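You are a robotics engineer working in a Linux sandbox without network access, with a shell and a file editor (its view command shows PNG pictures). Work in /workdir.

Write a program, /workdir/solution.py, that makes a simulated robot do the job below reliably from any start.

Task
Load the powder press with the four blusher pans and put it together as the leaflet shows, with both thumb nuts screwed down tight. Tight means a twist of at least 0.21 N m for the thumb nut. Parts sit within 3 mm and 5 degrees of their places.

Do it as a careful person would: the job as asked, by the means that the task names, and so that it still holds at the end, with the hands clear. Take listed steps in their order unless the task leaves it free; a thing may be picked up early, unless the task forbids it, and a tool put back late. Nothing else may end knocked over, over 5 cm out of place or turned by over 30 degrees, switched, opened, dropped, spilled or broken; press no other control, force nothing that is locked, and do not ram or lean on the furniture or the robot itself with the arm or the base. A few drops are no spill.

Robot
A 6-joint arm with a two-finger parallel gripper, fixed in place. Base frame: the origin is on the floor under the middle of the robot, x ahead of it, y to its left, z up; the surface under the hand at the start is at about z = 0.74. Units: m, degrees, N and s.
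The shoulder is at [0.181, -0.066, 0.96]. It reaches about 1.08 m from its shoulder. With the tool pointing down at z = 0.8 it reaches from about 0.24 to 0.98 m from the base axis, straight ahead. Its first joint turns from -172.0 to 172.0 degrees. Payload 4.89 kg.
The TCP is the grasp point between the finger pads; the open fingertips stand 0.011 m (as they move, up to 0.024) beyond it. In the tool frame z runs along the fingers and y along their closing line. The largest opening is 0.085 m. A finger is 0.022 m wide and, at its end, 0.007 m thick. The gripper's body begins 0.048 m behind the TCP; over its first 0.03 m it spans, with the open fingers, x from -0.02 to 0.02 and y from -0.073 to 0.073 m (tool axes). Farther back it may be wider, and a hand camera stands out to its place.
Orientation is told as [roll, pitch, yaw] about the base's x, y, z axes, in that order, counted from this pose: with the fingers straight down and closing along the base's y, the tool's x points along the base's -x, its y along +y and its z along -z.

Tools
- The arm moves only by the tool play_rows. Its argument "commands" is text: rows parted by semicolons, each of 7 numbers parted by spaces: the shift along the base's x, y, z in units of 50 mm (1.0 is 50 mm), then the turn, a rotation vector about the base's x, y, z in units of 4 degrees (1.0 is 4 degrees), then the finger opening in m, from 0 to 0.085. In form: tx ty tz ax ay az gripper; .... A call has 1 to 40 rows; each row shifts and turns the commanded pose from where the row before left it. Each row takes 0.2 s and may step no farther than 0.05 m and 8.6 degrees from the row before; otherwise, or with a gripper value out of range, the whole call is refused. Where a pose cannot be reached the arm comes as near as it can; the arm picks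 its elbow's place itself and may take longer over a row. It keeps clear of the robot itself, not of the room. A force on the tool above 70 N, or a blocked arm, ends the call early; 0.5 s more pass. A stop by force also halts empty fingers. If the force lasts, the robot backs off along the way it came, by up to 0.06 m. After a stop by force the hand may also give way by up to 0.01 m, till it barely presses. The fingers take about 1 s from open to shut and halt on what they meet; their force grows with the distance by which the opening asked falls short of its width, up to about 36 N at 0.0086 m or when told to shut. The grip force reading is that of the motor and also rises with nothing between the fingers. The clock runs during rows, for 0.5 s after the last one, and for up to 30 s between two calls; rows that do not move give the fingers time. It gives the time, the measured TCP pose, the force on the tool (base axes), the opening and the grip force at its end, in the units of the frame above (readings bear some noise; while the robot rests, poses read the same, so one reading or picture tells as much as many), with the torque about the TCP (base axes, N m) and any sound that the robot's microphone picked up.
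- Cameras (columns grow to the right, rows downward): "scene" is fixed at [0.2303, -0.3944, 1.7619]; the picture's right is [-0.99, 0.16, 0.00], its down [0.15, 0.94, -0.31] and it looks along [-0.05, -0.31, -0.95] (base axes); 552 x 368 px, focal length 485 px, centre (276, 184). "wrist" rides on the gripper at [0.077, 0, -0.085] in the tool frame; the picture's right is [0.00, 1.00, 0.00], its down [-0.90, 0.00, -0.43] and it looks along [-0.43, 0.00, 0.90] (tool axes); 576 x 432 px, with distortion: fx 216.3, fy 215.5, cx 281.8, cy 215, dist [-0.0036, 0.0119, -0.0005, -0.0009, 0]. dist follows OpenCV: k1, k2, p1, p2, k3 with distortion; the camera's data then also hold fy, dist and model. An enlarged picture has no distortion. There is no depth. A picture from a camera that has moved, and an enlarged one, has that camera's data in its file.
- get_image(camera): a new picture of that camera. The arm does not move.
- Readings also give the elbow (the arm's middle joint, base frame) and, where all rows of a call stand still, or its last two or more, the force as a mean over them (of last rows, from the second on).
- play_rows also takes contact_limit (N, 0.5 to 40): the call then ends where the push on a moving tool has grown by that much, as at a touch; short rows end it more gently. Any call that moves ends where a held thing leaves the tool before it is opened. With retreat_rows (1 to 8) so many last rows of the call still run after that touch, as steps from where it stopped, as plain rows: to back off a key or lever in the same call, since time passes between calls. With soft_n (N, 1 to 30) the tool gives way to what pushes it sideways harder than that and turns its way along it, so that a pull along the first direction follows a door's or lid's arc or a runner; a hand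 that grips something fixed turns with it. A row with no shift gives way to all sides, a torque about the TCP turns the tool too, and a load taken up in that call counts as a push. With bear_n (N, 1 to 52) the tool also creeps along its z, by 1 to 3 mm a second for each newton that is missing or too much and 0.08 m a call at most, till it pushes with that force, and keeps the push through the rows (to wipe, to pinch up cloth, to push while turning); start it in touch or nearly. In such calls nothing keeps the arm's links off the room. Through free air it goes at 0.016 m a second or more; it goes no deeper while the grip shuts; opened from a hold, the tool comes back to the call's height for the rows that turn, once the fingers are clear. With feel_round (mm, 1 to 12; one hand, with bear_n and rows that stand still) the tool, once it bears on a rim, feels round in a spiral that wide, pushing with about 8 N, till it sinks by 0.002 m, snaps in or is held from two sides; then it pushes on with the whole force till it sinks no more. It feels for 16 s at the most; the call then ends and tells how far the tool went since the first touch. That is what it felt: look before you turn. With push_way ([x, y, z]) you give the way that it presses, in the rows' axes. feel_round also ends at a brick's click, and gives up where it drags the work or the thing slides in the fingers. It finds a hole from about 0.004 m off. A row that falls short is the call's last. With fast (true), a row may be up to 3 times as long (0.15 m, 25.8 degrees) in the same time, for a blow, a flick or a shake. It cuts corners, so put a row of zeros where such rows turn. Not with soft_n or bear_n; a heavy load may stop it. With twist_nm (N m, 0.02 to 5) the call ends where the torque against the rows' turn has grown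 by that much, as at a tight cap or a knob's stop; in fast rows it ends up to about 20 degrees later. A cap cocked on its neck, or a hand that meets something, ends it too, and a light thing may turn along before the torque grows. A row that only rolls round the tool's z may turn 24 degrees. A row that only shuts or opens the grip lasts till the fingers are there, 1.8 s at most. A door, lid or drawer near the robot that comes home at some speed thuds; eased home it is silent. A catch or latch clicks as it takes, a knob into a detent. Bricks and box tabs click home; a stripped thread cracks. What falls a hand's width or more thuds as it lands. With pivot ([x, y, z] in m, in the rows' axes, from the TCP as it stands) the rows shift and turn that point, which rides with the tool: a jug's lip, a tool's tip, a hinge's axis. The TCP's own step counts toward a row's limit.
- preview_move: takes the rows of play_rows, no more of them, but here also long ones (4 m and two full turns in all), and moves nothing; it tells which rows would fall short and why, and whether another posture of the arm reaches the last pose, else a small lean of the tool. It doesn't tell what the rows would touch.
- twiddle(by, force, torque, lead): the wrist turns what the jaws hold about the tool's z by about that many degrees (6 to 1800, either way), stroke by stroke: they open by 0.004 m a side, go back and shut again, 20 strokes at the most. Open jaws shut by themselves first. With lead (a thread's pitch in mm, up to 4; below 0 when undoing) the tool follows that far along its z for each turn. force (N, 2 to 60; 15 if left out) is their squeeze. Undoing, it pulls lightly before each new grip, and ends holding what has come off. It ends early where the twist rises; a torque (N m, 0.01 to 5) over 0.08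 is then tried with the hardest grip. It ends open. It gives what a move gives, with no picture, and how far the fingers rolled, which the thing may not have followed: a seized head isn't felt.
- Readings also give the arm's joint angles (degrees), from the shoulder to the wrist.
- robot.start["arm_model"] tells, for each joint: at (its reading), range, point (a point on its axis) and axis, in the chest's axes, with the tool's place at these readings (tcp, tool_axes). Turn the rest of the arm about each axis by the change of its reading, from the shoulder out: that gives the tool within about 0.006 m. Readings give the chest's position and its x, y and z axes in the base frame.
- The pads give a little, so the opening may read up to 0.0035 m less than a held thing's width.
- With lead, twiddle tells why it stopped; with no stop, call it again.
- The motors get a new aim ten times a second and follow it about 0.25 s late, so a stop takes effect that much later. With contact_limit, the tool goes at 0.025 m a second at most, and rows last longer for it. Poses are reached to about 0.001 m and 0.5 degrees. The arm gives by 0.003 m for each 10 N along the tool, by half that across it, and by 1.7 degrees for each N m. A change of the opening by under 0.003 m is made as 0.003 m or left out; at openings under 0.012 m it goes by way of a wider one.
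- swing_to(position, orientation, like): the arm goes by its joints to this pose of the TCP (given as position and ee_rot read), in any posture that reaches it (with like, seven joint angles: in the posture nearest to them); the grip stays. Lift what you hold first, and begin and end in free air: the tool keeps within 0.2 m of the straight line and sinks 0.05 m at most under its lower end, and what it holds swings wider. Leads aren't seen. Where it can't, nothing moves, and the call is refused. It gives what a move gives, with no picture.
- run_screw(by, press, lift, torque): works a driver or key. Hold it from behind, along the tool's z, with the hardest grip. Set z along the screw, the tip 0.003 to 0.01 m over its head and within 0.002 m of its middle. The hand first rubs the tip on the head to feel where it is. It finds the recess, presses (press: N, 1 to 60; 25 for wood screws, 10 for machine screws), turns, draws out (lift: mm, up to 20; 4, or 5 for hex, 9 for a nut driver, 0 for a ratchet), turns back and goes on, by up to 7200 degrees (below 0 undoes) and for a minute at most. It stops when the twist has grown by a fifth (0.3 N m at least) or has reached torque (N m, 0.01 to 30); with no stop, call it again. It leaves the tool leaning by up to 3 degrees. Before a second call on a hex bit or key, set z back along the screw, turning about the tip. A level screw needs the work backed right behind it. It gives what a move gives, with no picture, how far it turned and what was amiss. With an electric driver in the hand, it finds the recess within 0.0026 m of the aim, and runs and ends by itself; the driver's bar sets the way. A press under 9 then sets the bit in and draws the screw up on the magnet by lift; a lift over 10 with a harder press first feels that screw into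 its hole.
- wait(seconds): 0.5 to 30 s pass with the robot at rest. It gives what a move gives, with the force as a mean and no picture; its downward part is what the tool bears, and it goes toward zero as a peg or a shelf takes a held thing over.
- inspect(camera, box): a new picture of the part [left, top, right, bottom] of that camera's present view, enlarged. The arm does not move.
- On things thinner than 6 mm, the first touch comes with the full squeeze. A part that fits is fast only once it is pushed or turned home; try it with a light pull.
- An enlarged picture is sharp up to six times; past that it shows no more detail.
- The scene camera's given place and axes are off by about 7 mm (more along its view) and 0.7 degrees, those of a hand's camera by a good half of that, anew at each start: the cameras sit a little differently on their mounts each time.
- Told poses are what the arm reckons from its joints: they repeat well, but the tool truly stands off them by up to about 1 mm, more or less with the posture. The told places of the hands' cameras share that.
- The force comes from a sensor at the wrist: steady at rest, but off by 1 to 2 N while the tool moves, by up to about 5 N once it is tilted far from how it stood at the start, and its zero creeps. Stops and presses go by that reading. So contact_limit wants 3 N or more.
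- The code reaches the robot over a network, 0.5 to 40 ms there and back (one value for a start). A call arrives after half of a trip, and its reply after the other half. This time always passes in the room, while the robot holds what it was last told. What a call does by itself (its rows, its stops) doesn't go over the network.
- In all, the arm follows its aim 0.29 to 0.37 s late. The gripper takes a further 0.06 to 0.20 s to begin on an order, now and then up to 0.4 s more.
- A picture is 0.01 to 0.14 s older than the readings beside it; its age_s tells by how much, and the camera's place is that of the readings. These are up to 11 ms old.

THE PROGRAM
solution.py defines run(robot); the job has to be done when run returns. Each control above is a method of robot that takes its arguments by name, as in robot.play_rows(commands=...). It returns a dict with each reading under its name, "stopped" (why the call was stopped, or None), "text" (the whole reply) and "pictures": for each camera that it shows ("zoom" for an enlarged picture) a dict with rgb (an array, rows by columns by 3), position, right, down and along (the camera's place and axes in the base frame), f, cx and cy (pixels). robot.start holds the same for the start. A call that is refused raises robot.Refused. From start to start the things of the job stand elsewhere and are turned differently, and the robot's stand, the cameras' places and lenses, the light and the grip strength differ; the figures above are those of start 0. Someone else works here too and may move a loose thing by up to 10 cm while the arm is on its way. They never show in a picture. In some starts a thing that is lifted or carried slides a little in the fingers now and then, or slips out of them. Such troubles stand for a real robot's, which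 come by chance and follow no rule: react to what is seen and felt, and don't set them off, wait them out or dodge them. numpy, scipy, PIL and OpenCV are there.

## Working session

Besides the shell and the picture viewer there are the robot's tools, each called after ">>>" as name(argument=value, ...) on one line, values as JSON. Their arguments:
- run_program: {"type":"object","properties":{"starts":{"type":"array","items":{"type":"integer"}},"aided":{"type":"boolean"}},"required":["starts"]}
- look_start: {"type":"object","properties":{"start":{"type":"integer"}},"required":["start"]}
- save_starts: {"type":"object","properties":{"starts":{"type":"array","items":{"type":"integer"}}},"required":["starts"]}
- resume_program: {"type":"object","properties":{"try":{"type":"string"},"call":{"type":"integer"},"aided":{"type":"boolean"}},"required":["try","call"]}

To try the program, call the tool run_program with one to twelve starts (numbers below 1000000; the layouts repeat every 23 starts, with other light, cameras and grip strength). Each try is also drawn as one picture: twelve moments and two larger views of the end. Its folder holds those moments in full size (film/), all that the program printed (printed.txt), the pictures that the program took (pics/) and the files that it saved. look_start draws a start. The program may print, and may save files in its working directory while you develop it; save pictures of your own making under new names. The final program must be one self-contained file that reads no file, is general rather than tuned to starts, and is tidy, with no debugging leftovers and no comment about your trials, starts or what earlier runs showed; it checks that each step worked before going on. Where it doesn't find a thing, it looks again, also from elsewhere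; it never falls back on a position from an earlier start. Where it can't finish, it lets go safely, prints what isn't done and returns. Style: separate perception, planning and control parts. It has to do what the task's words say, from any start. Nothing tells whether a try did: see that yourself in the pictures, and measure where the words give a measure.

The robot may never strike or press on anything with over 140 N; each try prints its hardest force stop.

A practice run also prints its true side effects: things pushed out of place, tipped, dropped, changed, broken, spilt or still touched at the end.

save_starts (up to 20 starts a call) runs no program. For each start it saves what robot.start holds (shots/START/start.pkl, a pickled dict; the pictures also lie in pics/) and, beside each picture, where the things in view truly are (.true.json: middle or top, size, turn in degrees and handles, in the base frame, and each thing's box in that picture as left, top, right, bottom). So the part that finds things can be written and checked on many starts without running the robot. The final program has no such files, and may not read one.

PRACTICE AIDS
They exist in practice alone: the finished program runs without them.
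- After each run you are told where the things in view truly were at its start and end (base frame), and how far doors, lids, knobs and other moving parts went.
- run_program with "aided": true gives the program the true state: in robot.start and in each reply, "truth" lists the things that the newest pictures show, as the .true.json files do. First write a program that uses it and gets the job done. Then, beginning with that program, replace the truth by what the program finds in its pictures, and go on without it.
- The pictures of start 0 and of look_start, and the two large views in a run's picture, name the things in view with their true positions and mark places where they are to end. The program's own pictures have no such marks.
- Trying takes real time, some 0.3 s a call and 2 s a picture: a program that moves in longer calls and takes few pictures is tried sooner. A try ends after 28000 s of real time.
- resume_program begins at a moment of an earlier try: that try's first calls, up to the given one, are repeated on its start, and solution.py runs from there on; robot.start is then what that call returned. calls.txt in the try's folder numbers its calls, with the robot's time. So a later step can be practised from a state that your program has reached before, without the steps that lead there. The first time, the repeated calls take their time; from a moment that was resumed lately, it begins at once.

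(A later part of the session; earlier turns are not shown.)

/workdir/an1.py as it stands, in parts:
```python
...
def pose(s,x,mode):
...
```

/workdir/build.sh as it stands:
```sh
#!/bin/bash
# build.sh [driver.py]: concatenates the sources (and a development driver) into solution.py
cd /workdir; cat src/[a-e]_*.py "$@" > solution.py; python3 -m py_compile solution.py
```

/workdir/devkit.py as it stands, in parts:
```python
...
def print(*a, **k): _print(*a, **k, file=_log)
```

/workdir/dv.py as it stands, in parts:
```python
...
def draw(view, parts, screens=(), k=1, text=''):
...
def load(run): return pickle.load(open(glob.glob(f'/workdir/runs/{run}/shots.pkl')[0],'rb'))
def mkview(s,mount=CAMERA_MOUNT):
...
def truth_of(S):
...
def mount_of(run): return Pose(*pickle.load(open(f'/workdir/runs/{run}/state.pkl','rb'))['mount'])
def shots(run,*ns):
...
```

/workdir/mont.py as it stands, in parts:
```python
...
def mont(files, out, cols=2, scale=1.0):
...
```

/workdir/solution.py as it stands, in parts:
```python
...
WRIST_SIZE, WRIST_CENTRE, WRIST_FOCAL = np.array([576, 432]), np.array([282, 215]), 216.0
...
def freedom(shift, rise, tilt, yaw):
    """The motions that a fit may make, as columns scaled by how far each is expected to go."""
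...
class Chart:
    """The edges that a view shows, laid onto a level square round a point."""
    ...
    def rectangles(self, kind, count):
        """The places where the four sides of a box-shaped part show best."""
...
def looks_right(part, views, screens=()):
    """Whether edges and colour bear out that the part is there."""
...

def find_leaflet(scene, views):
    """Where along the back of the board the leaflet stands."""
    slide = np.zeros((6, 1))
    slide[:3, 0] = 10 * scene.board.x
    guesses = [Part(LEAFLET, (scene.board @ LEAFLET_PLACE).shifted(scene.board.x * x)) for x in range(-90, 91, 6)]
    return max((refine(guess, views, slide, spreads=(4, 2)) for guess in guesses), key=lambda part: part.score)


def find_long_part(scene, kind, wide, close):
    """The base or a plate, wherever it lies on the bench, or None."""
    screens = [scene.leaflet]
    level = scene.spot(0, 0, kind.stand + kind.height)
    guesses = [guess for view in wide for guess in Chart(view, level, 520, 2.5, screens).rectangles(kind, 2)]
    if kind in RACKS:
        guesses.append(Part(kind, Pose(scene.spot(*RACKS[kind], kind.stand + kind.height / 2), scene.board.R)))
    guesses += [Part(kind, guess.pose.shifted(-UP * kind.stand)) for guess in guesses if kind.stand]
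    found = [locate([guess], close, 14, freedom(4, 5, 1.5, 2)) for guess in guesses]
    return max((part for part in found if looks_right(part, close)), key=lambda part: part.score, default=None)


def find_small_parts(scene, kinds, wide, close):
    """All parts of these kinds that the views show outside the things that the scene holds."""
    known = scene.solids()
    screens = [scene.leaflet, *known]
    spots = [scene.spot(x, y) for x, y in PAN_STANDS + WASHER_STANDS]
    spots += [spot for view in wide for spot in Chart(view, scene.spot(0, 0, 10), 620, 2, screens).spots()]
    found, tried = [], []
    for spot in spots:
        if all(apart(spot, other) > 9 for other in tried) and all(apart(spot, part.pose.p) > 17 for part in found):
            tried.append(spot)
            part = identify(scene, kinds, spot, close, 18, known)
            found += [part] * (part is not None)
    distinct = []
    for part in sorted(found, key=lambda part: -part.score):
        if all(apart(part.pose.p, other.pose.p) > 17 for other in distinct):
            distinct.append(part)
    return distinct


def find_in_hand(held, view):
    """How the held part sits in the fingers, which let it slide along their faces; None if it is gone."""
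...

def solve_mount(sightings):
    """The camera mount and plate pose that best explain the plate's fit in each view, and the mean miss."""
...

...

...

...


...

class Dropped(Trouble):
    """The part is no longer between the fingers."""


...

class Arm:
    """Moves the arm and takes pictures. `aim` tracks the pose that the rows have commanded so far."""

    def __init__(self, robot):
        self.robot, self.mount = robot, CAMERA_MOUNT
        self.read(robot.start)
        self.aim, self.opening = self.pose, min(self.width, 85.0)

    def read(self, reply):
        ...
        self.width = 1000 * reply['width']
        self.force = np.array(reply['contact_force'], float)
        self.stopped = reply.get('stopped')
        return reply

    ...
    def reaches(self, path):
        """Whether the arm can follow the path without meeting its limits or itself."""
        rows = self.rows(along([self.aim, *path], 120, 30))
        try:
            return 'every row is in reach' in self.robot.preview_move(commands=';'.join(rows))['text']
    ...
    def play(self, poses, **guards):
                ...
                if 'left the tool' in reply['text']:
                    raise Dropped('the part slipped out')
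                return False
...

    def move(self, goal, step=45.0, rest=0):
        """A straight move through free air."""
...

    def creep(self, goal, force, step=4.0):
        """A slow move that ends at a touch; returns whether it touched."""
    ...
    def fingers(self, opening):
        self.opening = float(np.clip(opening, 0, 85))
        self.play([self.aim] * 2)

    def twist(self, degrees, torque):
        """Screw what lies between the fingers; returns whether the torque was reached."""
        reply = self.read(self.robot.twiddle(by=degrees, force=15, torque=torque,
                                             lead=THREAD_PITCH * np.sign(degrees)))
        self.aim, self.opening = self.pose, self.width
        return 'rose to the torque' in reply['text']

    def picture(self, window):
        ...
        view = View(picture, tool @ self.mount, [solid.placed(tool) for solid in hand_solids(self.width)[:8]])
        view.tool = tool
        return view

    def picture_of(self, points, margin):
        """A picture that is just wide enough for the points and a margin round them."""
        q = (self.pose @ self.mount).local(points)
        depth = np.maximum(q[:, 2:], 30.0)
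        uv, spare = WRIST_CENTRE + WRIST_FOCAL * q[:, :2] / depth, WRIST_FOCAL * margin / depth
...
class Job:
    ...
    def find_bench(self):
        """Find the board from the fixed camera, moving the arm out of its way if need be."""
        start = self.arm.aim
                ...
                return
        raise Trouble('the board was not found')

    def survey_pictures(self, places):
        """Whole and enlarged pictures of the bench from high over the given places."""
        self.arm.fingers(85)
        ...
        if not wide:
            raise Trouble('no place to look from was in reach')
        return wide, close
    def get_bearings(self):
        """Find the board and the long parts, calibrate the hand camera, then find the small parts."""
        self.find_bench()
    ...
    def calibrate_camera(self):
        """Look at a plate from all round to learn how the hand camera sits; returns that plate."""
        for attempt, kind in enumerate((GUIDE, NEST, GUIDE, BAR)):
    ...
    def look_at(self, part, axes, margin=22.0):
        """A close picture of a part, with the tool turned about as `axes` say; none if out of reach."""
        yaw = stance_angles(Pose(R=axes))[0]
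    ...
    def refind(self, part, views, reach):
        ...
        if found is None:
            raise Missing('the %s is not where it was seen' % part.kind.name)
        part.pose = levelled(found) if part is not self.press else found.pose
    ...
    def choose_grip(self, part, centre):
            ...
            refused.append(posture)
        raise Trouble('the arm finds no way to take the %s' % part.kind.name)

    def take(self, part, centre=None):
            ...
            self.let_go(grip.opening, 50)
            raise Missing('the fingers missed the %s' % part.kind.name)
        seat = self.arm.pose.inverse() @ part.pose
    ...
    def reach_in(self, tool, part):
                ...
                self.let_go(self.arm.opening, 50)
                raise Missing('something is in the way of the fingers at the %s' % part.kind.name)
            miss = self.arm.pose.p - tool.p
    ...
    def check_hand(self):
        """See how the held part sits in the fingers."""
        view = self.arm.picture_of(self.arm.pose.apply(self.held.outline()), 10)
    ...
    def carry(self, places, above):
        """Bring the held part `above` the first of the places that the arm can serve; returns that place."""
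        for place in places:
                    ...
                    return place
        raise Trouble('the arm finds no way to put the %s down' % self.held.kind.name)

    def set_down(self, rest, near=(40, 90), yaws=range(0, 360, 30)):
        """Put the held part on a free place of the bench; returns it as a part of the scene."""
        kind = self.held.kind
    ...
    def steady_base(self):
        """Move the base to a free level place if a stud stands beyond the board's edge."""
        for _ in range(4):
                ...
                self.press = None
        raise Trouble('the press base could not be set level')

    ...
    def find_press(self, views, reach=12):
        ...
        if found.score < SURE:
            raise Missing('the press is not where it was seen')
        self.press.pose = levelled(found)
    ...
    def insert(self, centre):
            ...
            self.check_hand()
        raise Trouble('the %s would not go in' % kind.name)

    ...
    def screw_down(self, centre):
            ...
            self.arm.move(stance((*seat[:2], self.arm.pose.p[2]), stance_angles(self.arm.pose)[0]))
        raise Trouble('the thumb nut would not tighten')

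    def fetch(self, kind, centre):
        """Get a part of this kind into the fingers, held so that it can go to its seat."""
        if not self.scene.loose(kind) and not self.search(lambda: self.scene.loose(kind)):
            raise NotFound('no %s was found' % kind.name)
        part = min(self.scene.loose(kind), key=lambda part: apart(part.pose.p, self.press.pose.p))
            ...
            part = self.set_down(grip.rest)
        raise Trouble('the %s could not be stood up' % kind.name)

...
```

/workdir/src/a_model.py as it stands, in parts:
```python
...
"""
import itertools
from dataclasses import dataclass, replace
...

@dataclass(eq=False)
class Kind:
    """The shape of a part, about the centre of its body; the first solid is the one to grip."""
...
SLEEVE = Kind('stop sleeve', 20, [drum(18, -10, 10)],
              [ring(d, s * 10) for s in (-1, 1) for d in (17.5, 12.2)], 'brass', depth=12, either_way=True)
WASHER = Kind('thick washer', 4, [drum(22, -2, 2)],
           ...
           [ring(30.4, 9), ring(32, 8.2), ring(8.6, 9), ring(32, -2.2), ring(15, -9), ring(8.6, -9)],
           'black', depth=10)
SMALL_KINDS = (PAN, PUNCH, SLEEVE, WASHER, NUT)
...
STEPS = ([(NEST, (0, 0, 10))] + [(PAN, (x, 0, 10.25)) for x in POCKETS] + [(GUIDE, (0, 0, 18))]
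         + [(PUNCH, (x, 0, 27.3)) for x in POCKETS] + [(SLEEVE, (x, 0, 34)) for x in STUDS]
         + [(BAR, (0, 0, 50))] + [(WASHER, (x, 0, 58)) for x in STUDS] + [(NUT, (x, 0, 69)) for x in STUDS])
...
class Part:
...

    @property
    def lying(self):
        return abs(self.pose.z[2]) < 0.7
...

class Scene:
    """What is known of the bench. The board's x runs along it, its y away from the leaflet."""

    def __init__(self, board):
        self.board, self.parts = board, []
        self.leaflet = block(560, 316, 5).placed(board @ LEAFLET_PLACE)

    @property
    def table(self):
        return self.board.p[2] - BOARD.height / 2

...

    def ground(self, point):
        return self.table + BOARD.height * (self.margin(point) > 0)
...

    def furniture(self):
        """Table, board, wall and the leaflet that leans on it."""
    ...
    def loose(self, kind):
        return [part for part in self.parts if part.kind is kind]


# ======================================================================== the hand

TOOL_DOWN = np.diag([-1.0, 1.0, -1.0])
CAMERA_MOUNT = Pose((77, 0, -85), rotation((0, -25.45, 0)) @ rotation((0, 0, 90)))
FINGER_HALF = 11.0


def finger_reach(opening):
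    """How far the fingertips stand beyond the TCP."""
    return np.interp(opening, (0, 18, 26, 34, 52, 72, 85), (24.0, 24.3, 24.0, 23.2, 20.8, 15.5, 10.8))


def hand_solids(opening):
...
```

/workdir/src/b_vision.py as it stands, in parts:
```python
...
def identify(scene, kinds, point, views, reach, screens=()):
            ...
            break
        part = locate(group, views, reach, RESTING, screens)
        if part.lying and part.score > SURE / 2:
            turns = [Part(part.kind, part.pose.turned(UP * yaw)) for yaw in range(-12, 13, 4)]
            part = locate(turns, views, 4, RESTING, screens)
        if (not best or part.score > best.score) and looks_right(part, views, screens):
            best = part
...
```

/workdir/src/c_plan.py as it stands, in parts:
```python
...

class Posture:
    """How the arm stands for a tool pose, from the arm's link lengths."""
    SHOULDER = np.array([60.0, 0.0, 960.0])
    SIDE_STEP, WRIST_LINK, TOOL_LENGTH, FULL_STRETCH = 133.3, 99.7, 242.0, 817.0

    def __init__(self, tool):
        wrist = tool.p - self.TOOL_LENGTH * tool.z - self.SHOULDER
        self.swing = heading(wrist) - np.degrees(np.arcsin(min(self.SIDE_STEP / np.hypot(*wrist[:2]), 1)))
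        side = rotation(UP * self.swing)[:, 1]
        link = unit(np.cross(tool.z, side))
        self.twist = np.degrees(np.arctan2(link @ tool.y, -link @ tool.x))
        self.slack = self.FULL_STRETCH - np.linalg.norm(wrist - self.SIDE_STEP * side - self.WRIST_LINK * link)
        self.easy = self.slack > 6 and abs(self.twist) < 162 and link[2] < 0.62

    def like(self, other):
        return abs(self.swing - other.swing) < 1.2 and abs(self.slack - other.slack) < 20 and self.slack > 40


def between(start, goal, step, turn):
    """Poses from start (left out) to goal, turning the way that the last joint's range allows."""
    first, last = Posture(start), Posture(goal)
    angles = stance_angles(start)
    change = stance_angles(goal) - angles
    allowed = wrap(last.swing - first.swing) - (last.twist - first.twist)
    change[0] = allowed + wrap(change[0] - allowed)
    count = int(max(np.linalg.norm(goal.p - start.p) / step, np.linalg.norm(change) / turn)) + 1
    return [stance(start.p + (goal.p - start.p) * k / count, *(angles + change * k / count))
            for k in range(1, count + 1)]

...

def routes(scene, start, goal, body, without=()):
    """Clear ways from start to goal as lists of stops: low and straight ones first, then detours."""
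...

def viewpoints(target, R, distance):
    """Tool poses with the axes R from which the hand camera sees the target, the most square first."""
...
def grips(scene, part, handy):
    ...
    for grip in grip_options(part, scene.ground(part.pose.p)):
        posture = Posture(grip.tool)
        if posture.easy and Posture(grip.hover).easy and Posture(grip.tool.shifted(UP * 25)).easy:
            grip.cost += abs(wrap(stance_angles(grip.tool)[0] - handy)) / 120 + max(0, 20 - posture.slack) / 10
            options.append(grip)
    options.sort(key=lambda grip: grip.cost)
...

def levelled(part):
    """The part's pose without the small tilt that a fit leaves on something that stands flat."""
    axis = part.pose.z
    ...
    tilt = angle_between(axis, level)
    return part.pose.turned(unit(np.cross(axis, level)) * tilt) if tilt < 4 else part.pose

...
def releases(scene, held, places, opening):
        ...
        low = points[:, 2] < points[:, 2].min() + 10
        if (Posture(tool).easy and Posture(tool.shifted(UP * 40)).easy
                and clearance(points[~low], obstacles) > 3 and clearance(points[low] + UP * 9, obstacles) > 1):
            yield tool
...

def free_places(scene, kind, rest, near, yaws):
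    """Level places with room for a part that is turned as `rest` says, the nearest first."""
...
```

```bash
cd /workdir; cat > t8.py <<'E'
from dv import *
ims=[]
for r,n,k in (('013_start56',6409,SLEEVE),('013_start57',528,SLEEVE)):
    S,vs=shots(r,n); sc=truth_of(S[:14]); v=vs[0]
    ps=[p for p in sc.parts if p.kind is k]; p=min(ps,key=lambda p:np.linalg.norm(v.project(p.pose.p)-v.size/2))
    f=refine(p,vs,RESTING); print(r,p.pose.z,' true',f.pose.p-p.pose.p,f.score)
    step=20/14; span=np.arange(-14,15)*step; sh=grid(span,span,[0.])
    for g in attitudes(k,p.pose.p+(3,4,0),sc.levels(k,p.pose.p))[1]:
        a=sweep(g,vs,sh,.6*step); b=a.argmax(); q=refine(Part(k,g.pose.shifted(sh[b])),vs,RESTING,(),(1.4,.8,.5,.35,.25,.25)); print('  ',round(heading(g.pose.z)),round(a[b],2),sh[b]+(3,4,0),round(q.score,2),q.pose.z)
    G=v.grain(.6*step/v.pixel(p.pose.p)); ims+=[draw(v,[f]),cv2.cvtColor((np.linalg.norm(G,axis=2)*255).astype(np.uint8),cv2.COLOR_GRAY2BGR)]
mont(ims,'tmp/a.png',2,.8)
E
python3 t8.py
```

```text
013_start56 [0.05 1.   0.  ]  true [ 0.17  0.71 -2.23] 0.5947341326812066
   0 0.33 [-2.71  2.57  0.  ] 0.31 [1. 0. 0.]
   20 0.3 [14.43  6.86  0.  ] 0.15 [ 0.93  0.36 -0.01]
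   40 0.13 [15.86 12.57  0.  ] 0.09 [ 0.76  0.65 -0.  ]
   60 0.18 [ 4.43 -3.14  0.  ] 0.13 [0.48 0.88 0.01]
   80 0.56 [ 0.14 -0.29  0.  ] 0.53 [0.06 1.   0.01]
   100 0.4 [-1.29 -0.29  0.  ] 0.28 [-0.07  1.    0.  ]
   120 0.13 [-4.14 -4.57  0.  ] 0.09 [-0.48  0.88  0.  ]
   140 0.16 [-15.57  12.57   0.  ] 0.1 [-0.76  0.65  0.  ]
   160 0.36 [-15.57   5.43   0.  ] 0.16 [-0.94  0.33 -0.  ]
013_start57 [-0.  1.  0.]  true [-0.15  0.84 -1.97] 0.7205238745183862
   0 0.35 [-1.29  2.57  0.  ] 0.29 [1.   0.   0.01]
   20 0.33 [17.29  6.86  0.  ] 0.15 [0.95 0.31 0.  ]
   40 0.16 [18.71 11.14  0.  ] 0.1 [0.74 0.67 0.  ]
   60 0.17 [ 4.43 -3.14  0.  ] 0.09 [ 0.52  0.86 -0.  ]
   80 0.53 [ 0.14 -0.29  0.  ] 0.38 [0.14 0.99 0.  ]
   100 0.52 [-1.29 -0.29  0.  ] 0.47 [-0.06  1.   -0.  ]
   120 0.16 [-1.29 -0.29  0.  ] 0.18 [-0.49  0.87  0.01]
   140 0.14 [-15.57  12.57   0.  ] 0.11 [-0.73  0.68 -0.  ]
   160 0.32 [-15.57   6.86   0.  ] 0.17 [-0.95  0.31 -0.  ]
```

View /workdir/tmp/a.png

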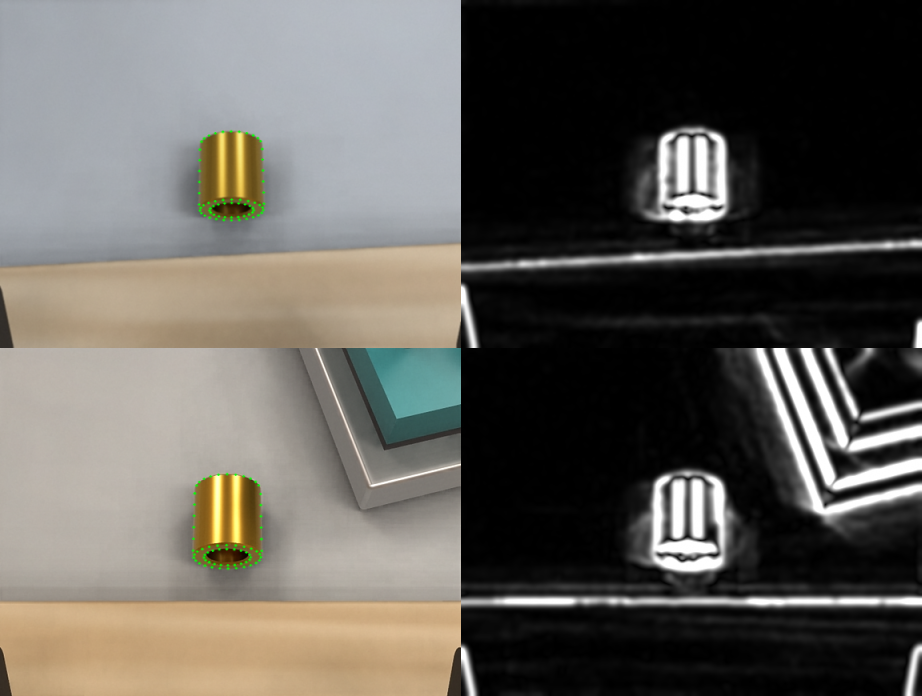

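```bash
cd /workdir; python3 - <<'E'
def sub(f,a,b,n=1):
    s=open(f).read(); assert s.count(a)>=1,(f,a); open(f,'w').write(s.replace(a,b,n))
A,B='src/a_model.py','src/b_vision.py'
sub(B,'''        part = locate(group, views, reach, RESTING, screens)
        if part.lying and part.score > SURE / 2:
            turns = [Part(part.kind, part.pose.turned(UP * yaw)) for yaw in range(-12, 13, 4)]
            part = locate(turns, views, 4, RESTING, screens)
''','''        part = locate(group, views, reach, RESTING, screens, tries=3)
        if part.lying and part.score > SURE / 2:
            turns = [Part(part.kind, part.pose.turned(UP * yaw)) for yaw in (*range(-12, 13, 4), 80, 90, 100)]
            part = locate(turns, views, 5, RESTING, screens, tries=3)
''')
E
cat > t12.py <<'E'
from dv import *
import re
D=[]
for r in sorted(glob.glob('runs/013_*')):
    r=r[5:]; S=load(r); m=mount_of(r); sc=truth_of(S[:14]); byn={s['n']:s for s in S}
    for l in open(f'runs/{r}/log.txt'):
        q=re.match(r'\s*\d+/\s*(\d+) refind (stop sleeve) (\(|None)',l)
        if not q: continue
        s=byn[int(q[1])]; v=mkview(s,m)
        p=min([p for p in sc.parts if p.kind is SLEEVE],key=lambda p:np.linalg.norm(v.project(p.pose.p)-v.size/2))
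        if any(t['name']==q[2] and apart(np.array(t['centre'])*1000,p.pose.p)<2 for t in s['truth']) and v.shows(p.pose.p,0): D.append((v,p))
for do,di,h,side in ((17.5,12.2,10,18),(17.2,12.2,10,18),(17.5,12,10,18),(17.5,12.2,9.7,18),(17.3,12,9.8,17.7),(17.5,11.8,9.8,17.7),(17.2,11.8,9.9,17.7)):
    K=Kind('s',20,[drum(side,-h,h)],[ring(d,s*h) for s in (-1,1) for d in (do,di)],'brass'); R={True:[],False:[]}
    for v,p in D:
        f=refine(Part(K,p.pose),[v],RESTING); R[bool(p.lying)].append((f.pose.p[2]-p.pose.p[2],f.score))
    print(do,di,h,side,np.mean(R[False],0),np.mean(R[True],0))
E
python3 t12.py; python3 t11.py | grep -E "BAD|sleeve"
```

```text
17.5 12.2 10 18 [-0.38  0.75] [-1.88  0.65]
17.2 12.2 10 18 [-0.19  0.79] [-1.49  0.67]
17.5 12 10 18 [-0.03  0.74] [-1.81  0.63]
17.5 12.2 9.7 18 [-0.14  0.76] [-0.42  0.64]
17.3 12 9.8 17.7 [0.27 0.76] [-0.55  0.69]
17.5 11.8 9.8 17.7 [0.34 0.7 ] [-0.84  0.66]
17.2 11.8 9.9 17.7 [0.45 0.73] [-0.83  0.68]
BAD 013_start56 6409 stop sleeve True None [ 0.19  0.68 -0.51]
('stop sleeve', False) 28 mean [-0.4   0.76] sd [0.4  0.4  0.52] min [ 0.63  0.13  0.51 -0.54] max [0.31 0.9  0.16]
('stop sleeve', True) 16 mean [-2.26  0.69] sd [0.7  0.81 0.4 ] min [ 0.63  0.2   0.66 -0.65] max [ 0.28  0.8  -0.46]
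```

```bash
cd /workdir; sed -i "s/\[ring(d, s \* 10) for s in (-1, 1) for d in (17.5, 12.2)\]/[ring(d, s * 9.8) for s in (-1, 1) for d in (17.3, 12.15)]/" src/a_model.py; cat > t8.py <<'E'
from dv import *
rng=np.random.default_rng(0)
for r,n,k in (('013_start56',6409,SLEEVE),('013_start57',528,SLEEVE),('013_start52',428,SLEEVE)):
    S,vs=shots(r,n); sc=truth_of(S[:14]); v=vs[0]
    ps=[p for p in sc.parts if p.kind is k]; p=min(ps,key=lambda p:np.linalg.norm(v.project(p.pose.p)-v.size/2))
    for i in range(14):
        d=np.r_[rng.uniform(-12,12,2),0]; f=identify(sc,[k],p.pose.p+d,vs,20)
        if f is None or apart(f.pose.p,p.pose.p)>2 or axis_change(f.pose,p.pose)>4:
            g=attitudes(k,p.pose.p+d,sc.levels(k,p.pose.p+d))[1]; q=locate(g,vs,20,RESTING,tries=3)
            print(r,d,f and (f.pose.p-p.pose.p,f.score),'first',q.pose.p-p.pose.p,q.pose.z,round(q.score,2))
E
python3 t8.py
```

```text
(no output)
```

```bash
cd /workdir; cp -r src src_v2; python3 - <<'E'
def sub(f,a,b,n=1):
    s=open(f).read(); assert s.count(a)>=1,(f,a); open(f,'w').write(s.replace(a,b,n))
def cut(f,a,b,new):
    s=open(f).read(); i=s.index(a); j=s.index(b,i) if b else len(s); open(f,'w').write(s[:i]+new+s[j:])
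A,B,C,D=['src/%s.py'%n for n in ('a_model','b_vision','c_plan','d_arm')]
# ---------------- model
sub(A,"'black', depth=10)","'black', depth=13)")
sub(A,"(x, 0, 27.3)","(x, 0, 27.7)")
cut(A,"class Scene:","    @property\n    def table",'''class Scene:
    """What is known of the bench. The board's x runs along it, its y away from the leaflet."""

    def __init__(self):
        self.board = self.leaflet = None
        self.press = None           # the base with what has been fitted to it
        self.parts = []             # the press and the loose parts
        self.to_do = list(STEPS)

''')
cut(A,"    def ground(self, point):","    def furniture",'''    def decks(self, point, margin):
        """The heights of the press's flat faces over or under a point."""
        boxes = [solid for solid in (self.press.solids() if self.press else ()) if not solid.round]
        return [solid.pose.p[2] + solid.half[2] for solid in boxes
                if (abs(solid.pose.local(point)) < solid.half + margin)[:2].all()]

    def ground(self, point):
        """The height of what lies under a point."""
        bench = self.table + BOARD.height * (self.margin(point) > 0)
        return max([bench] + [deck for deck in self.decks(point, 0) if deck < point[2]])

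    def levels(self, kind, point):
        """The heights on which a part of this kind may rest near a point."""
        margin, local = self.margin(point), self.board.local(point)
        stands = {PAN: PAN_STANDS, WASHER: WASHER_STANDS}.get(kind, [RACKS[kind]] if kind in RACKS else [])
        return ([self.table] * int(margin < 20) + [self.table + BOARD.height] * int(margin > -20)
                + [self.table + BOARD.height + kind.stand] * any(apart(local, s) < 25 for s in stands)
                + (self.decks(point, 8) if kind.round else []))

''')
sub(A,'''        return [part for part in self.parts if part.kind is kind]
''','''        return [part for part in self.parts if part.kind is kind]

    def needed(self, kind):
        return sum(step[0] is kind for step in self.to_do)

    def seat(self, centre):
        return self.press.pose @ Pose(centre)

    def filled_seats(self):
        return [self.seat(centre) for kind, centre in STEPS if (kind, centre) not in self.to_do]

    def tick_off(self, kind, centre):
        self.press.kind = self.press.kind.plus(kind, centre)
        self.to_do.remove((kind, centre))
''')
# ---------------- perception
cut(B,"def find_leaflet(","def solve_mount",'''def find_leaflet(scene, views):
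    """Where along the back of the board the leaflet stands."""
    slide = np.zeros((6, 1))
    slide[:3, 0] = 10 * scene.board.x
    guesses = [Part(LEAFLET, (scene.board @ LEAFLET_PLACE).shifted(scene.board.x * x)) for x in range(-90, 91, 6)]
    best = max((refine(guess, views, slide, spreads=(4, 2)) for guess in guesses), key=lambda part: part.score)
    return best.solids()[0]


def find_long_part(scene, kind, wide, close):
    """The base or a plate, wherever it lies on the bench, or None."""
    guesses = []
    if kind in RACKS:
        guesses.append(Part(kind, Pose(scene.spot(*RACKS[kind], kind.stand + kind.height / 2), scene.board.R)))
    for view in wide:
        for seen in Chart(view, scene.spot(0, 0, kind.height), 520, 2.5, [scene.leaflet]).rectangles(kind, 2):
            ray = seen.pose.p - view.camera.p
            rises = np.array([-BOARD.height, 0, kind.stand][:2 + bool(kind.stand)])
            guesses += [Part(kind, seen.pose.shifted(ray * rise / ray[2])) for rise in rises]
    found = [locate([guess], close, 14, freedom(4, 5, 1.5, 2)) for guess in guesses]
    return max((part for part in found if looks_right(part, close)), key=lambda part: part.score, default=None)


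def find_near(scene, kinds, spots, views):
    """The distinct small parts near the spots, apart from those fitted to the press; the surest first."""
    found, tried = [], []
    for spot in spots:
        if all(apart(spot, other) > 9 for other in tried) and all(apart(spot, part.pose.p) > 17 for part in found):
            tried.append(spot)
            part = identify(scene, kinds, spot, views, 18, scene.solids())
            if part and all(np.linalg.norm(part.pose.p - seat.p) > 6 for seat in scene.filled_seats()):
                found.append(part)
    distinct = []
    for part in sorted(found, key=lambda part: -part.score):
        if all(apart(part.pose.p, other.pose.p) > 17 for other in distinct):
            distinct.append(part)
    return distinct


def find_small_parts(scene, kinds, wide, close):
    """All parts of these kinds that the views show outside the things that the scene holds."""
    screens = [scene.leaflet, *scene.solids()]
    spots = [scene.spot(x, y) for x, y in PAN_STANDS + WASHER_STANDS]
    spots += [spot for view in wide for spot in Chart(view, scene.spot(0, 0, 10), 620, 2, screens).spots()]
    return find_near(scene, kinds, spots, close)


def find_at_seat(scene, kind, centre, views):
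    """The part that sits in a seat or hangs over it, or None."""
    seat, screens, motions = scene.seat(centre), scene.press.solids(), freedom(1.5, 2, 4, 1)
    low = [Part(kind, seat.shifted(UP * dz)) for dz in (0, 2, 4)]
    found = [locate(low, views, 3, motions, screens, tries=3)]
    if found[0].score < 0.55 or not looks_right(found[0], views, screens):
        leans = [(0, 0, 0), (0, 3, 0), (0, -3, 0)] if not kind.round else 8 * ring(2, 0)[::3, :3]
        high = [Part(kind, seat.shifted(UP * dz).turned(seat.R @ lean))
                for dz in np.arange(2, entry_height(kind, centre) + 4, 2.5) for lean in [(0, 0, 0), *leans]]
        found.append(locate(high, views, 3, motions, screens, tries=6))
    return max((part for part in found if looks_right(part, views, screens)),
               key=lambda part: part.score, default=None)


def is_seated(part, seat):
    return apart(part.pose.p, seat.p) < 2 and part.outline()[:, 2].max() < seat.p[2] + part.kind.height / 2 + 2.5


def find_in_hand(held, view):
    """How the held part sits in the fingers, which let it slide along their faces; None if it doesn't show."""
    tool = view.tool
    motions = np.kron(np.eye(2), tool.R) @ np.diag([3, 0.3, 3, 0.5, 5, 0.5])
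    expected = tool @ held.pose
    best = locate([Part(held.kind, expected)], [view], 3, motions)
    for swings in (range(-16, 17, 8), range(-60, 61, 6)):
        slid = locate([Part(held.kind, expected.shifted(tool.z * slide).turned(tool.y * swing))
                       for slide in (-3, 0, 3, 6, 9) for swing in swings], [view], 9, motions, tries=4)
        if slid.score > best.score + 0.04:
            best = slid
        if best.score > 0.45:
            break
    return Part(held.kind, tool.inverse() @ best.pose, best.score) if best.score > SURE else None


''')
sub(A,'''@dataclass(eq=False)
class Part:''','''def entry_height(kind, centre):
    """How far over its seat a part meets the rim of its pocket or the tip of its stud."""
    rim = {PAN: 12.0, PUNCH: 24.0}.get(kind, STUD_TIP)
    return rim + kind.height / 2 - centre[2]


@dataclass(eq=False)
class Part:''')
# ---------------- planning
cut(C,"class Posture:","def between(",'''class Posture:
    """How the arm stands for a tool pose, from the arm's link lengths; `ease` is how far it is from its limits."""
    SHOULDER = np.array([60.0, 0.0, 960.0])
    UPPER_ARM, FOREARM, SIDE_STEP, WRIST_LINK, TOOL_LENGTH = 425.0, 392.2, 133.3, 99.7, 242.0
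    # For each swing of the first joint, the least lean at which the upper arm stays clear of the robot's mast.
    MAST = np.array([(-150, 90), (-149, 51.5), (-129, 51.5), (-123, 47.8), (-117, 42.8), (-111, 32.5), (-108, 16),
                     (-106.5, -19), (30, -19), (118, 2), (119, 90)]).T

    def __init__(self, tool):
        wrist = tool.p - self.TOOL_LENGTH * tool.z - self.SHOULDER
        swing = np.arctan2(wrist[1], wrist[0]) - np.arcsin(min(self.SIDE_STEP / np.hypot(*wrist[:2]), 1))
        side = np.array([-np.sin(swing), np.cos(swing), 0])
        link = unit(np.cross(tool.z, side))
        span = wrist - self.SIDE_STEP * side - self.WRIST_LINK * link
        length = np.linalg.norm(span)
        bend = np.arccos(min((self.UPPER_ARM ** 2 + length ** 2 - self.FOREARM ** 2)
                             / (2 * self.UPPER_ARM * length), 1))
        self.swing, self.twist = np.degrees(swing), np.degrees(np.arctan2(link @ tool.y, -link @ tool.x))
        self.slack = self.UPPER_ARM + self.FOREARM - 6 - length
        self.headroom = np.degrees(np.arccos(span[2] / length) - bend) - np.interp(self.swing, *self.MAST)
        self.ease = min(self.slack / 2, self.headroom, 162 - abs(self.twist), 60 * (0.62 - link[2]))


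def within_reach(*tools):
    return all(Posture(tool).ease > 0 for tool in tools)


''')
cut(C,"def routes(","def viewpoints(",'''def climb(pose, height, wide):
    """Stops from a pose up to a height that give way to the mast, widely if so told, and to the end of reach."""
    axis = Pose(Posture.SHOULDER)
    stops, last = [pose], None
    for _ in range(60):
        higher = pose.at_height(np.clip(height, pose.p[2], pose.p[2] + 12))
        posture, arrived = Posture(higher), pose.p[2] > height - 0.1
        if posture.headroom < (15 if wide and arrived else 0) and abs(posture.swing) > 60:
            move, pose = 'swing', axis.turned(-2 * UP * np.sign(posture.swing)) @ axis.inverse() @ pose
        elif posture.slack < (25 if wide and arrived else 0):
            move, pose = 'draw in', pose.shifted(8 * unit((axis.p - pose.p) * (1, 1, 0)))
        elif not arrived:
            move, pose = 'rise', higher
        else:
            break
        stops, last = stops[:len(stops) - (move == last)] + [pose], move
    return stops


TRAVEL_HEIGHT = 44.0    # over the table; clears any small part, also one that somebody has moved


def routes(scene, start, goal, body):
    """Clear ways from start to goal as lists of stops: low and straight ones first, then detours."""
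    obstacles = scene.obstacles()
    least_ease = min(0, Posture(start).ease) - 0.5

    def room(poses):
        return clearance(np.vstack([pose.apply(body) for pose in poses]), obstacles, 12.0)

    def passable(path, wanted):
        poses = path[:1] + along(path, 14, 7)
        return all(Posture(pose).ease > least_ease for pose in poses) and room(poses) > wanted

    tight = min(room([start]), room([goal])) - 1.5
    if apart(start.p, goal.p) < 30 and passable([start, goal], tight):
        yield [goal]
    lifts = [scene.table + TRAVEL_HEIGHT - (body @ end.R[2]).min() for end in (start, goal)]
    for hub, wide in itertools.product((None, (0, 30), (100, -20), (-100, -20)), (False, True)):
        for rise in range(0, 201, 40):
            up, down = (climb(end, lift + rise, wide) for end, lift in zip((start, goal), lifts))
            turn = [Pose(scene.spot(*hub), end.R).at_height(max(lifts) + rise + 20)
                    for end in (up[-1], down[-1])] if hub else []
            if passable([up[-1], *turn, down[-1]], 9) and passable(up, tight) and passable(down, tight):
                yield up[1:] + turn + down[::-1]
                break


''')
sub(C,'''        posture = Posture(grip.tool)
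        if posture.easy and Posture(grip.hover).easy and Posture(grip.tool.shifted(UP * 25)).easy:
            grip.cost += abs(wrap(stance_angles(grip.tool)[0] - handy)) / 120 + max(0, 20 - posture.slack) / 10
''','''        if within_reach(grip.tool, grip.hover, grip.tool.shifted(UP * 25)):
            grip.cost += abs(wrap(stance_angles(grip.tool)[0] - handy)) / 120
            grip.cost += max(0, 14 - Posture(grip.tool).slack) / 10
''')
sub(C,'''def levelled(part):
    """The part's pose without the small tilt that a fit leaves on something that stands flat."""''','''def levelled(part, limit=4.0):
    """The part's pose without its tilt, if that is under the limit, as fits leave it on something that rests flat."""''')
sub(C,"if tilt < 4 else part.pose","if tilt < limit else part.pose")
sub(C,'''        if (Posture(tool).easy and Posture(tool.shifted(UP * 40)).easy
''','''        if (within_reach(tool, tool.shifted(UP * 40))
''')
# ---------------- control
cut(D,"class Dropped(","class Arm:",'''class OutOfReach(Trouble):
    """The arm could not follow a move."""


class NotFound(Trouble):
    """A part is nowhere to be seen."""


''')
sub(D,'''        self.robot, self.mount = robot, CAMERA_MOUNT
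''','''        self.robot, self.mount = robot, CAMERA_MOUNT
        self.held = None    # the part in the fingers, with its pose in the tool frame
''')
sub(D,"        self.force = np.array(reply['contact_force'], float)\n","")
sub(D,'''        rows = self.rows(along([self.aim, *path], 120, 30))
''','''        fine = along([self.aim, *path], 45, 10)
        rows = self.rows(fine if len(fine) <= 40 else along([self.aim, *path], 120, 25))
''')
sub(D,'''                    raise Dropped('the part slipped out')''','''                    self.lose_grip()''')
cut(D,"    def move(","    def creep(",'''    def lose_grip(self):
        self.held = None
        raise Trouble('the part slipped out of the fingers')

    def move(self, goal, step=45.0, rest=0):
        """A straight move through free air."""
        if not self.play(between(self.aim, goal, step, 8.0) + [goal] * rest):
            raise Trouble('the arm was stopped: %s' % self.stopped) if self.stopped else OutOfReach('out of reach')
        error = self.pose.p - goal.p
        self.aim = goal.shifted(0.3 * error).turned(0.3 * rotation_vector(self.pose.R @ goal.R.T))

''')
sub(D,'''        self.play([self.aim] * 2)
''','''        self.play([self.aim] * 2)

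    def let_go(self, opening, back):
        """Open the fingers and draw them out along their length."""
        self.held = None
        self.fingers(opening)
        self.move(self.aim.shifted(-back * self.aim.z), step=15, rest=1)
''')
sub(D,'''        self.aim, self.opening = self.pose, self.width
        return 'rose''','''        self.aim, self.opening, self.held = self.pose, self.width, None
        return 'rose''')
sub(D,'''        view.tool = tool
        return view
''','''        view.tool = tool
        return view

    def load(self):
        """The solids of the held part, in the tool frame."""
        return self.held.solids() if self.held else []
''')
s=open(D).read()
s+='''

class Pilot:
    """Takes the hand across the bench by ways that are clear of everything known."""

    def __init__(self, arm, scene):
        self.arm, self.scene = arm, scene

    def route(self, goal, then=()):
        """A clear way to the goal that the arm can follow, and go on from to further poses; or None."""
        body = hand_points(self.arm.opening, self.arm.load())
        if within_reach(goal) and clearance(goal.apply(body), self.scene.obstacles()) > 3:
            for path in itertools.islice(routes(self.scene, self.arm.aim, goal, body), 4):
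                if self.arm.reaches([*path, *then]):
                    return path
        return None

    def travel(self, goal, then=()):
        """Go to the goal if there is a way; returns whether the hand got there."""
        for _ in range(2):
            path = self.route(goal, then)
            if not path:
                break
            try:
                for stop in path:
                    self.arm.move(stop, rest=int(stop is path[-1]))
                return True
            except OutOfReach:
                continue
        return False

    def go(self, goals):
        """Go to the first of the goals that can be reached; returns whether there was one."""
        return any(self.travel(goal) for goal in itertools.islice(filter(within_reach, goals), 30))

    def rise(self, height):
        """Straight up, or as far as the arm reaches."""
        for share in (1.0, 0.6, 0.3):
            goal = self.arm.aim.shifted(UP * height * share)
            if Posture(goal).slack > -4 and self.arm.reaches([goal]):
                self.arm.move(goal, step=15)
                return
'''
open(D,'w').write(s)
E
cat > src/e_job.py <<'E'


BOARD_TOP_GUESS = 749.0
SURVEYS = (((-130, 20), (130, 20)), ((-250, 130), (200, 130)), ((-330, -40), (330, -10), (0, 220)))
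CALIBRATION_TURNS = ((-90, 0, 0, 250), (-90, -15, 0, 190), (-50, 0, 18, 180), (0, 0, 0, 170), (0, 0, -18, 180),
                     (0, 22, 0, 200), (60, 0, 0, 180), (-130, 0, -18, 180), (-180, 0, 0, 170), (-180, 15, 15, 200))


class Lookout:
    """Takes the cameras to where they are needed and keeps the scene up to date."""

    def __init__(self, arm, scene, pilot):
        self.arm, self.scene, self.pilot = arm, scene, pilot
        self.doubts = []    # parts that a survey showed and a close look didn't

    # ------------------------------------------------------------ the whole bench

    def get_bearings(self):
        """Find the board and the long parts, calibrate the hand camera, then find the small parts."""
        scene = self.scene
        self.find_bench()
        wide, close = self.survey_pictures(SURVEYS[0])
        heights = [Part(BOARD, scene.board.shifted(UP * dz)) for dz in range(-24, 25, 8)]
        scene.board = locate(heights, wide, 40, freedom(5, 8, 0, 1), tries=4).pose
        scene.leaflet = find_leaflet(scene, wide)
        self.note_long_parts(wide, close)
        plate = self.calibrate_camera()
        for view in wide + close:
            view.camera = view.tool @ self.arm.mount
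        foot = plate.pose.p[2] - plate.kind.height / 2
        step = min((foot - level for level in scene.levels(plate.kind, plate.pose.p)), key=abs)
        board = Part(BOARD, scene.board.shifted(UP * step))
        scene.board = locate([board], wide + close, 10, freedom(5, 0, 0, 1)).pose
        scene.leaflet = find_leaflet(scene, wide)
        scene.press = None
        self.note_long_parts(wide, close)
        self.note_small_parts(wide, close)

    def find_bench(self):
        """Find the board from the fixed camera, moving the arm out of its way if need be."""
        start = self.arm.aim
        for swing in (0, 30, -30):
            aside = flat((0, 0, 0), swing) @ start
            if swing and self.arm.reaches([aside]):
                self.arm.move(aside)
            board = find_board(self.arm.overview(), BOARD_TOP_GUESS)
            if board.score > SURE:
                self.scene.board = board.pose
                self.scene.leaflet = block(560, 316, 5).placed(board.pose @ LEAFLET_PLACE)
                return
        raise NotFound('the board was not found')

    def survey_pictures(self, places):
        """Whole and enlarged pictures of the bench from high over the given places."""
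        wide, close = [], []
        for x, y in places:
            if self.pilot.go(stance(self.scene.spot(x * share, y, height), heading(self.scene.board.x) - 90)
                             for share in (1, 0.7, 0.4, 0) for height in (330, 260)):
                self.open_wide()
                wide.append(self.arm.picture((0, 0, *WRIST_SIZE)))
                close += [self.arm.picture((u, v, u + 208, v + 156)) for u in (0, 184, 368) for v in (0, 130)]
        if not wide:
            raise Trouble('no place to look from was in reach')
        return wide, close

    def open_wide(self):
        """Get empty fingers out of the camera's way."""
        if self.arm.opening < 84 and not self.arm.held:
            self.arm.fingers(85)

    def calibrate_camera(self):
        """Look at a plate from all round to learn how the hand camera sits; returns that plate."""
        for attempt, kind in enumerate((GUIDE, NEST, GUIDE, BAR)):
            if attempt:
                self.note_long_parts(*self.survey_pictures(SURVEYS[0]))
            for plate in self.scene.loose(kind):
                views = []
                for yaw, tilt, roll, distance in CALIBRATION_TURNS:
                    axes = stance((0, 0, 0), heading(self.scene.board.x) + yaw, tilt, roll).R
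                    if self.pilot.go(viewpoints(plate.pose.p, axes, distance)):
                        views.append(self.arm.picture_of(plate.outline(), 14))
                found = calibrate(views, plate)
                if found:
                    self.arm.mount, plate.pose = found
                    return plate
        raise NotFound('no plate was seen well enough to calibrate the hand camera')

    def note_long_parts(self, wide, close):
        scene = self.scene
        press = find_long_part(scene, scene.press.kind if scene.press else BASE, wide, close)
        if not scene.press:
            scene.press = press
        elif press and (apart(press.pose.p, scene.press.pose.p) > 5 or abs(press.pose.y @ scene.press.pose.x) > 0.07):
            scene.press.pose = press.pose.turned(UP * 180 * (press.pose.x @ scene.press.pose.x < 0))
        plates = [find_long_part(scene, kind, wide, close) for kind in RACKS if scene.needed(kind)]
        scene.parts = [part for part in (scene.press, *plates) if part]

    def note_small_parts(self, wide, close):
        scene = self.scene
        found = find_small_parts(scene, [kind for kind in SMALL_KINDS if scene.needed(kind)], wide, close)
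        for part in found:
            if any(part.kind is other.kind and apart(part.pose.p, other.pose.p) < 15 for other in self.doubts):
                part.score /= 2
        found.sort(key=lambda part: -part.score)
        for kind in SMALL_KINDS:
            scene.parts += [part for part in found if part.kind is kind][:scene.needed(kind)]

    def search(self, kind):
        """Look the bench over again, from one place after another, until a part of this kind shows clearly."""
        def clear():
            return [part for part in self.scene.loose(kind) if part.score > SURE + 0.12 * kind.round]

        wide, close = [], []
        for places in SURVEYS:
            more = self.survey_pictures(places)
            wide, close = wide + more[0], close + more[1]
            self.note_long_parts(wide, close)
            self.note_small_parts(wide, close)
            if kind.round and not clear():
                self.search_press(kind)
            if clear():
                return
        if not self.scene.loose(kind):
            raise NotFound('no %s was found' % kind.name)

    def search_press(self, kind):
        """Look for a small part that lies on the press or close beside it."""
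        press, views = self.scene.press, []
        for side in (-1, 1):
            axes = stance((0, 0, 0), heading(press.pose.x) + 90 * side).R
            if self.pilot.go(viewpoints(press.pose.p, axes, 220)):
                views += [self.arm.picture_of(press.pose.apply(grid((0, end), (-45, 45), (0, 50))), 12)
                          for end in (-125, 125)]
        spots = press.pose.apply(grid(np.arange(-112, 113, 28), (0, -26, 26, -50, 50), [0]))
        self.scene.parts += [part for part in find_near(self.scene, [kind], spots, views)[:1] if part.score > 0.45]

    # ------------------------------------------------------------ single parts

    def look_at(self, part, axes):
        """A close picture of a part, with the tool turned about as `axes` say; none if out of reach."""
        yaw = stance_angles(Pose(R=axes))[0]
        turns = [axes] + [stance((0, 0, 0), yaw + swing, tilt).R for tilt in (0, 25, 50) for swing in (0, 90, -90, 180)]
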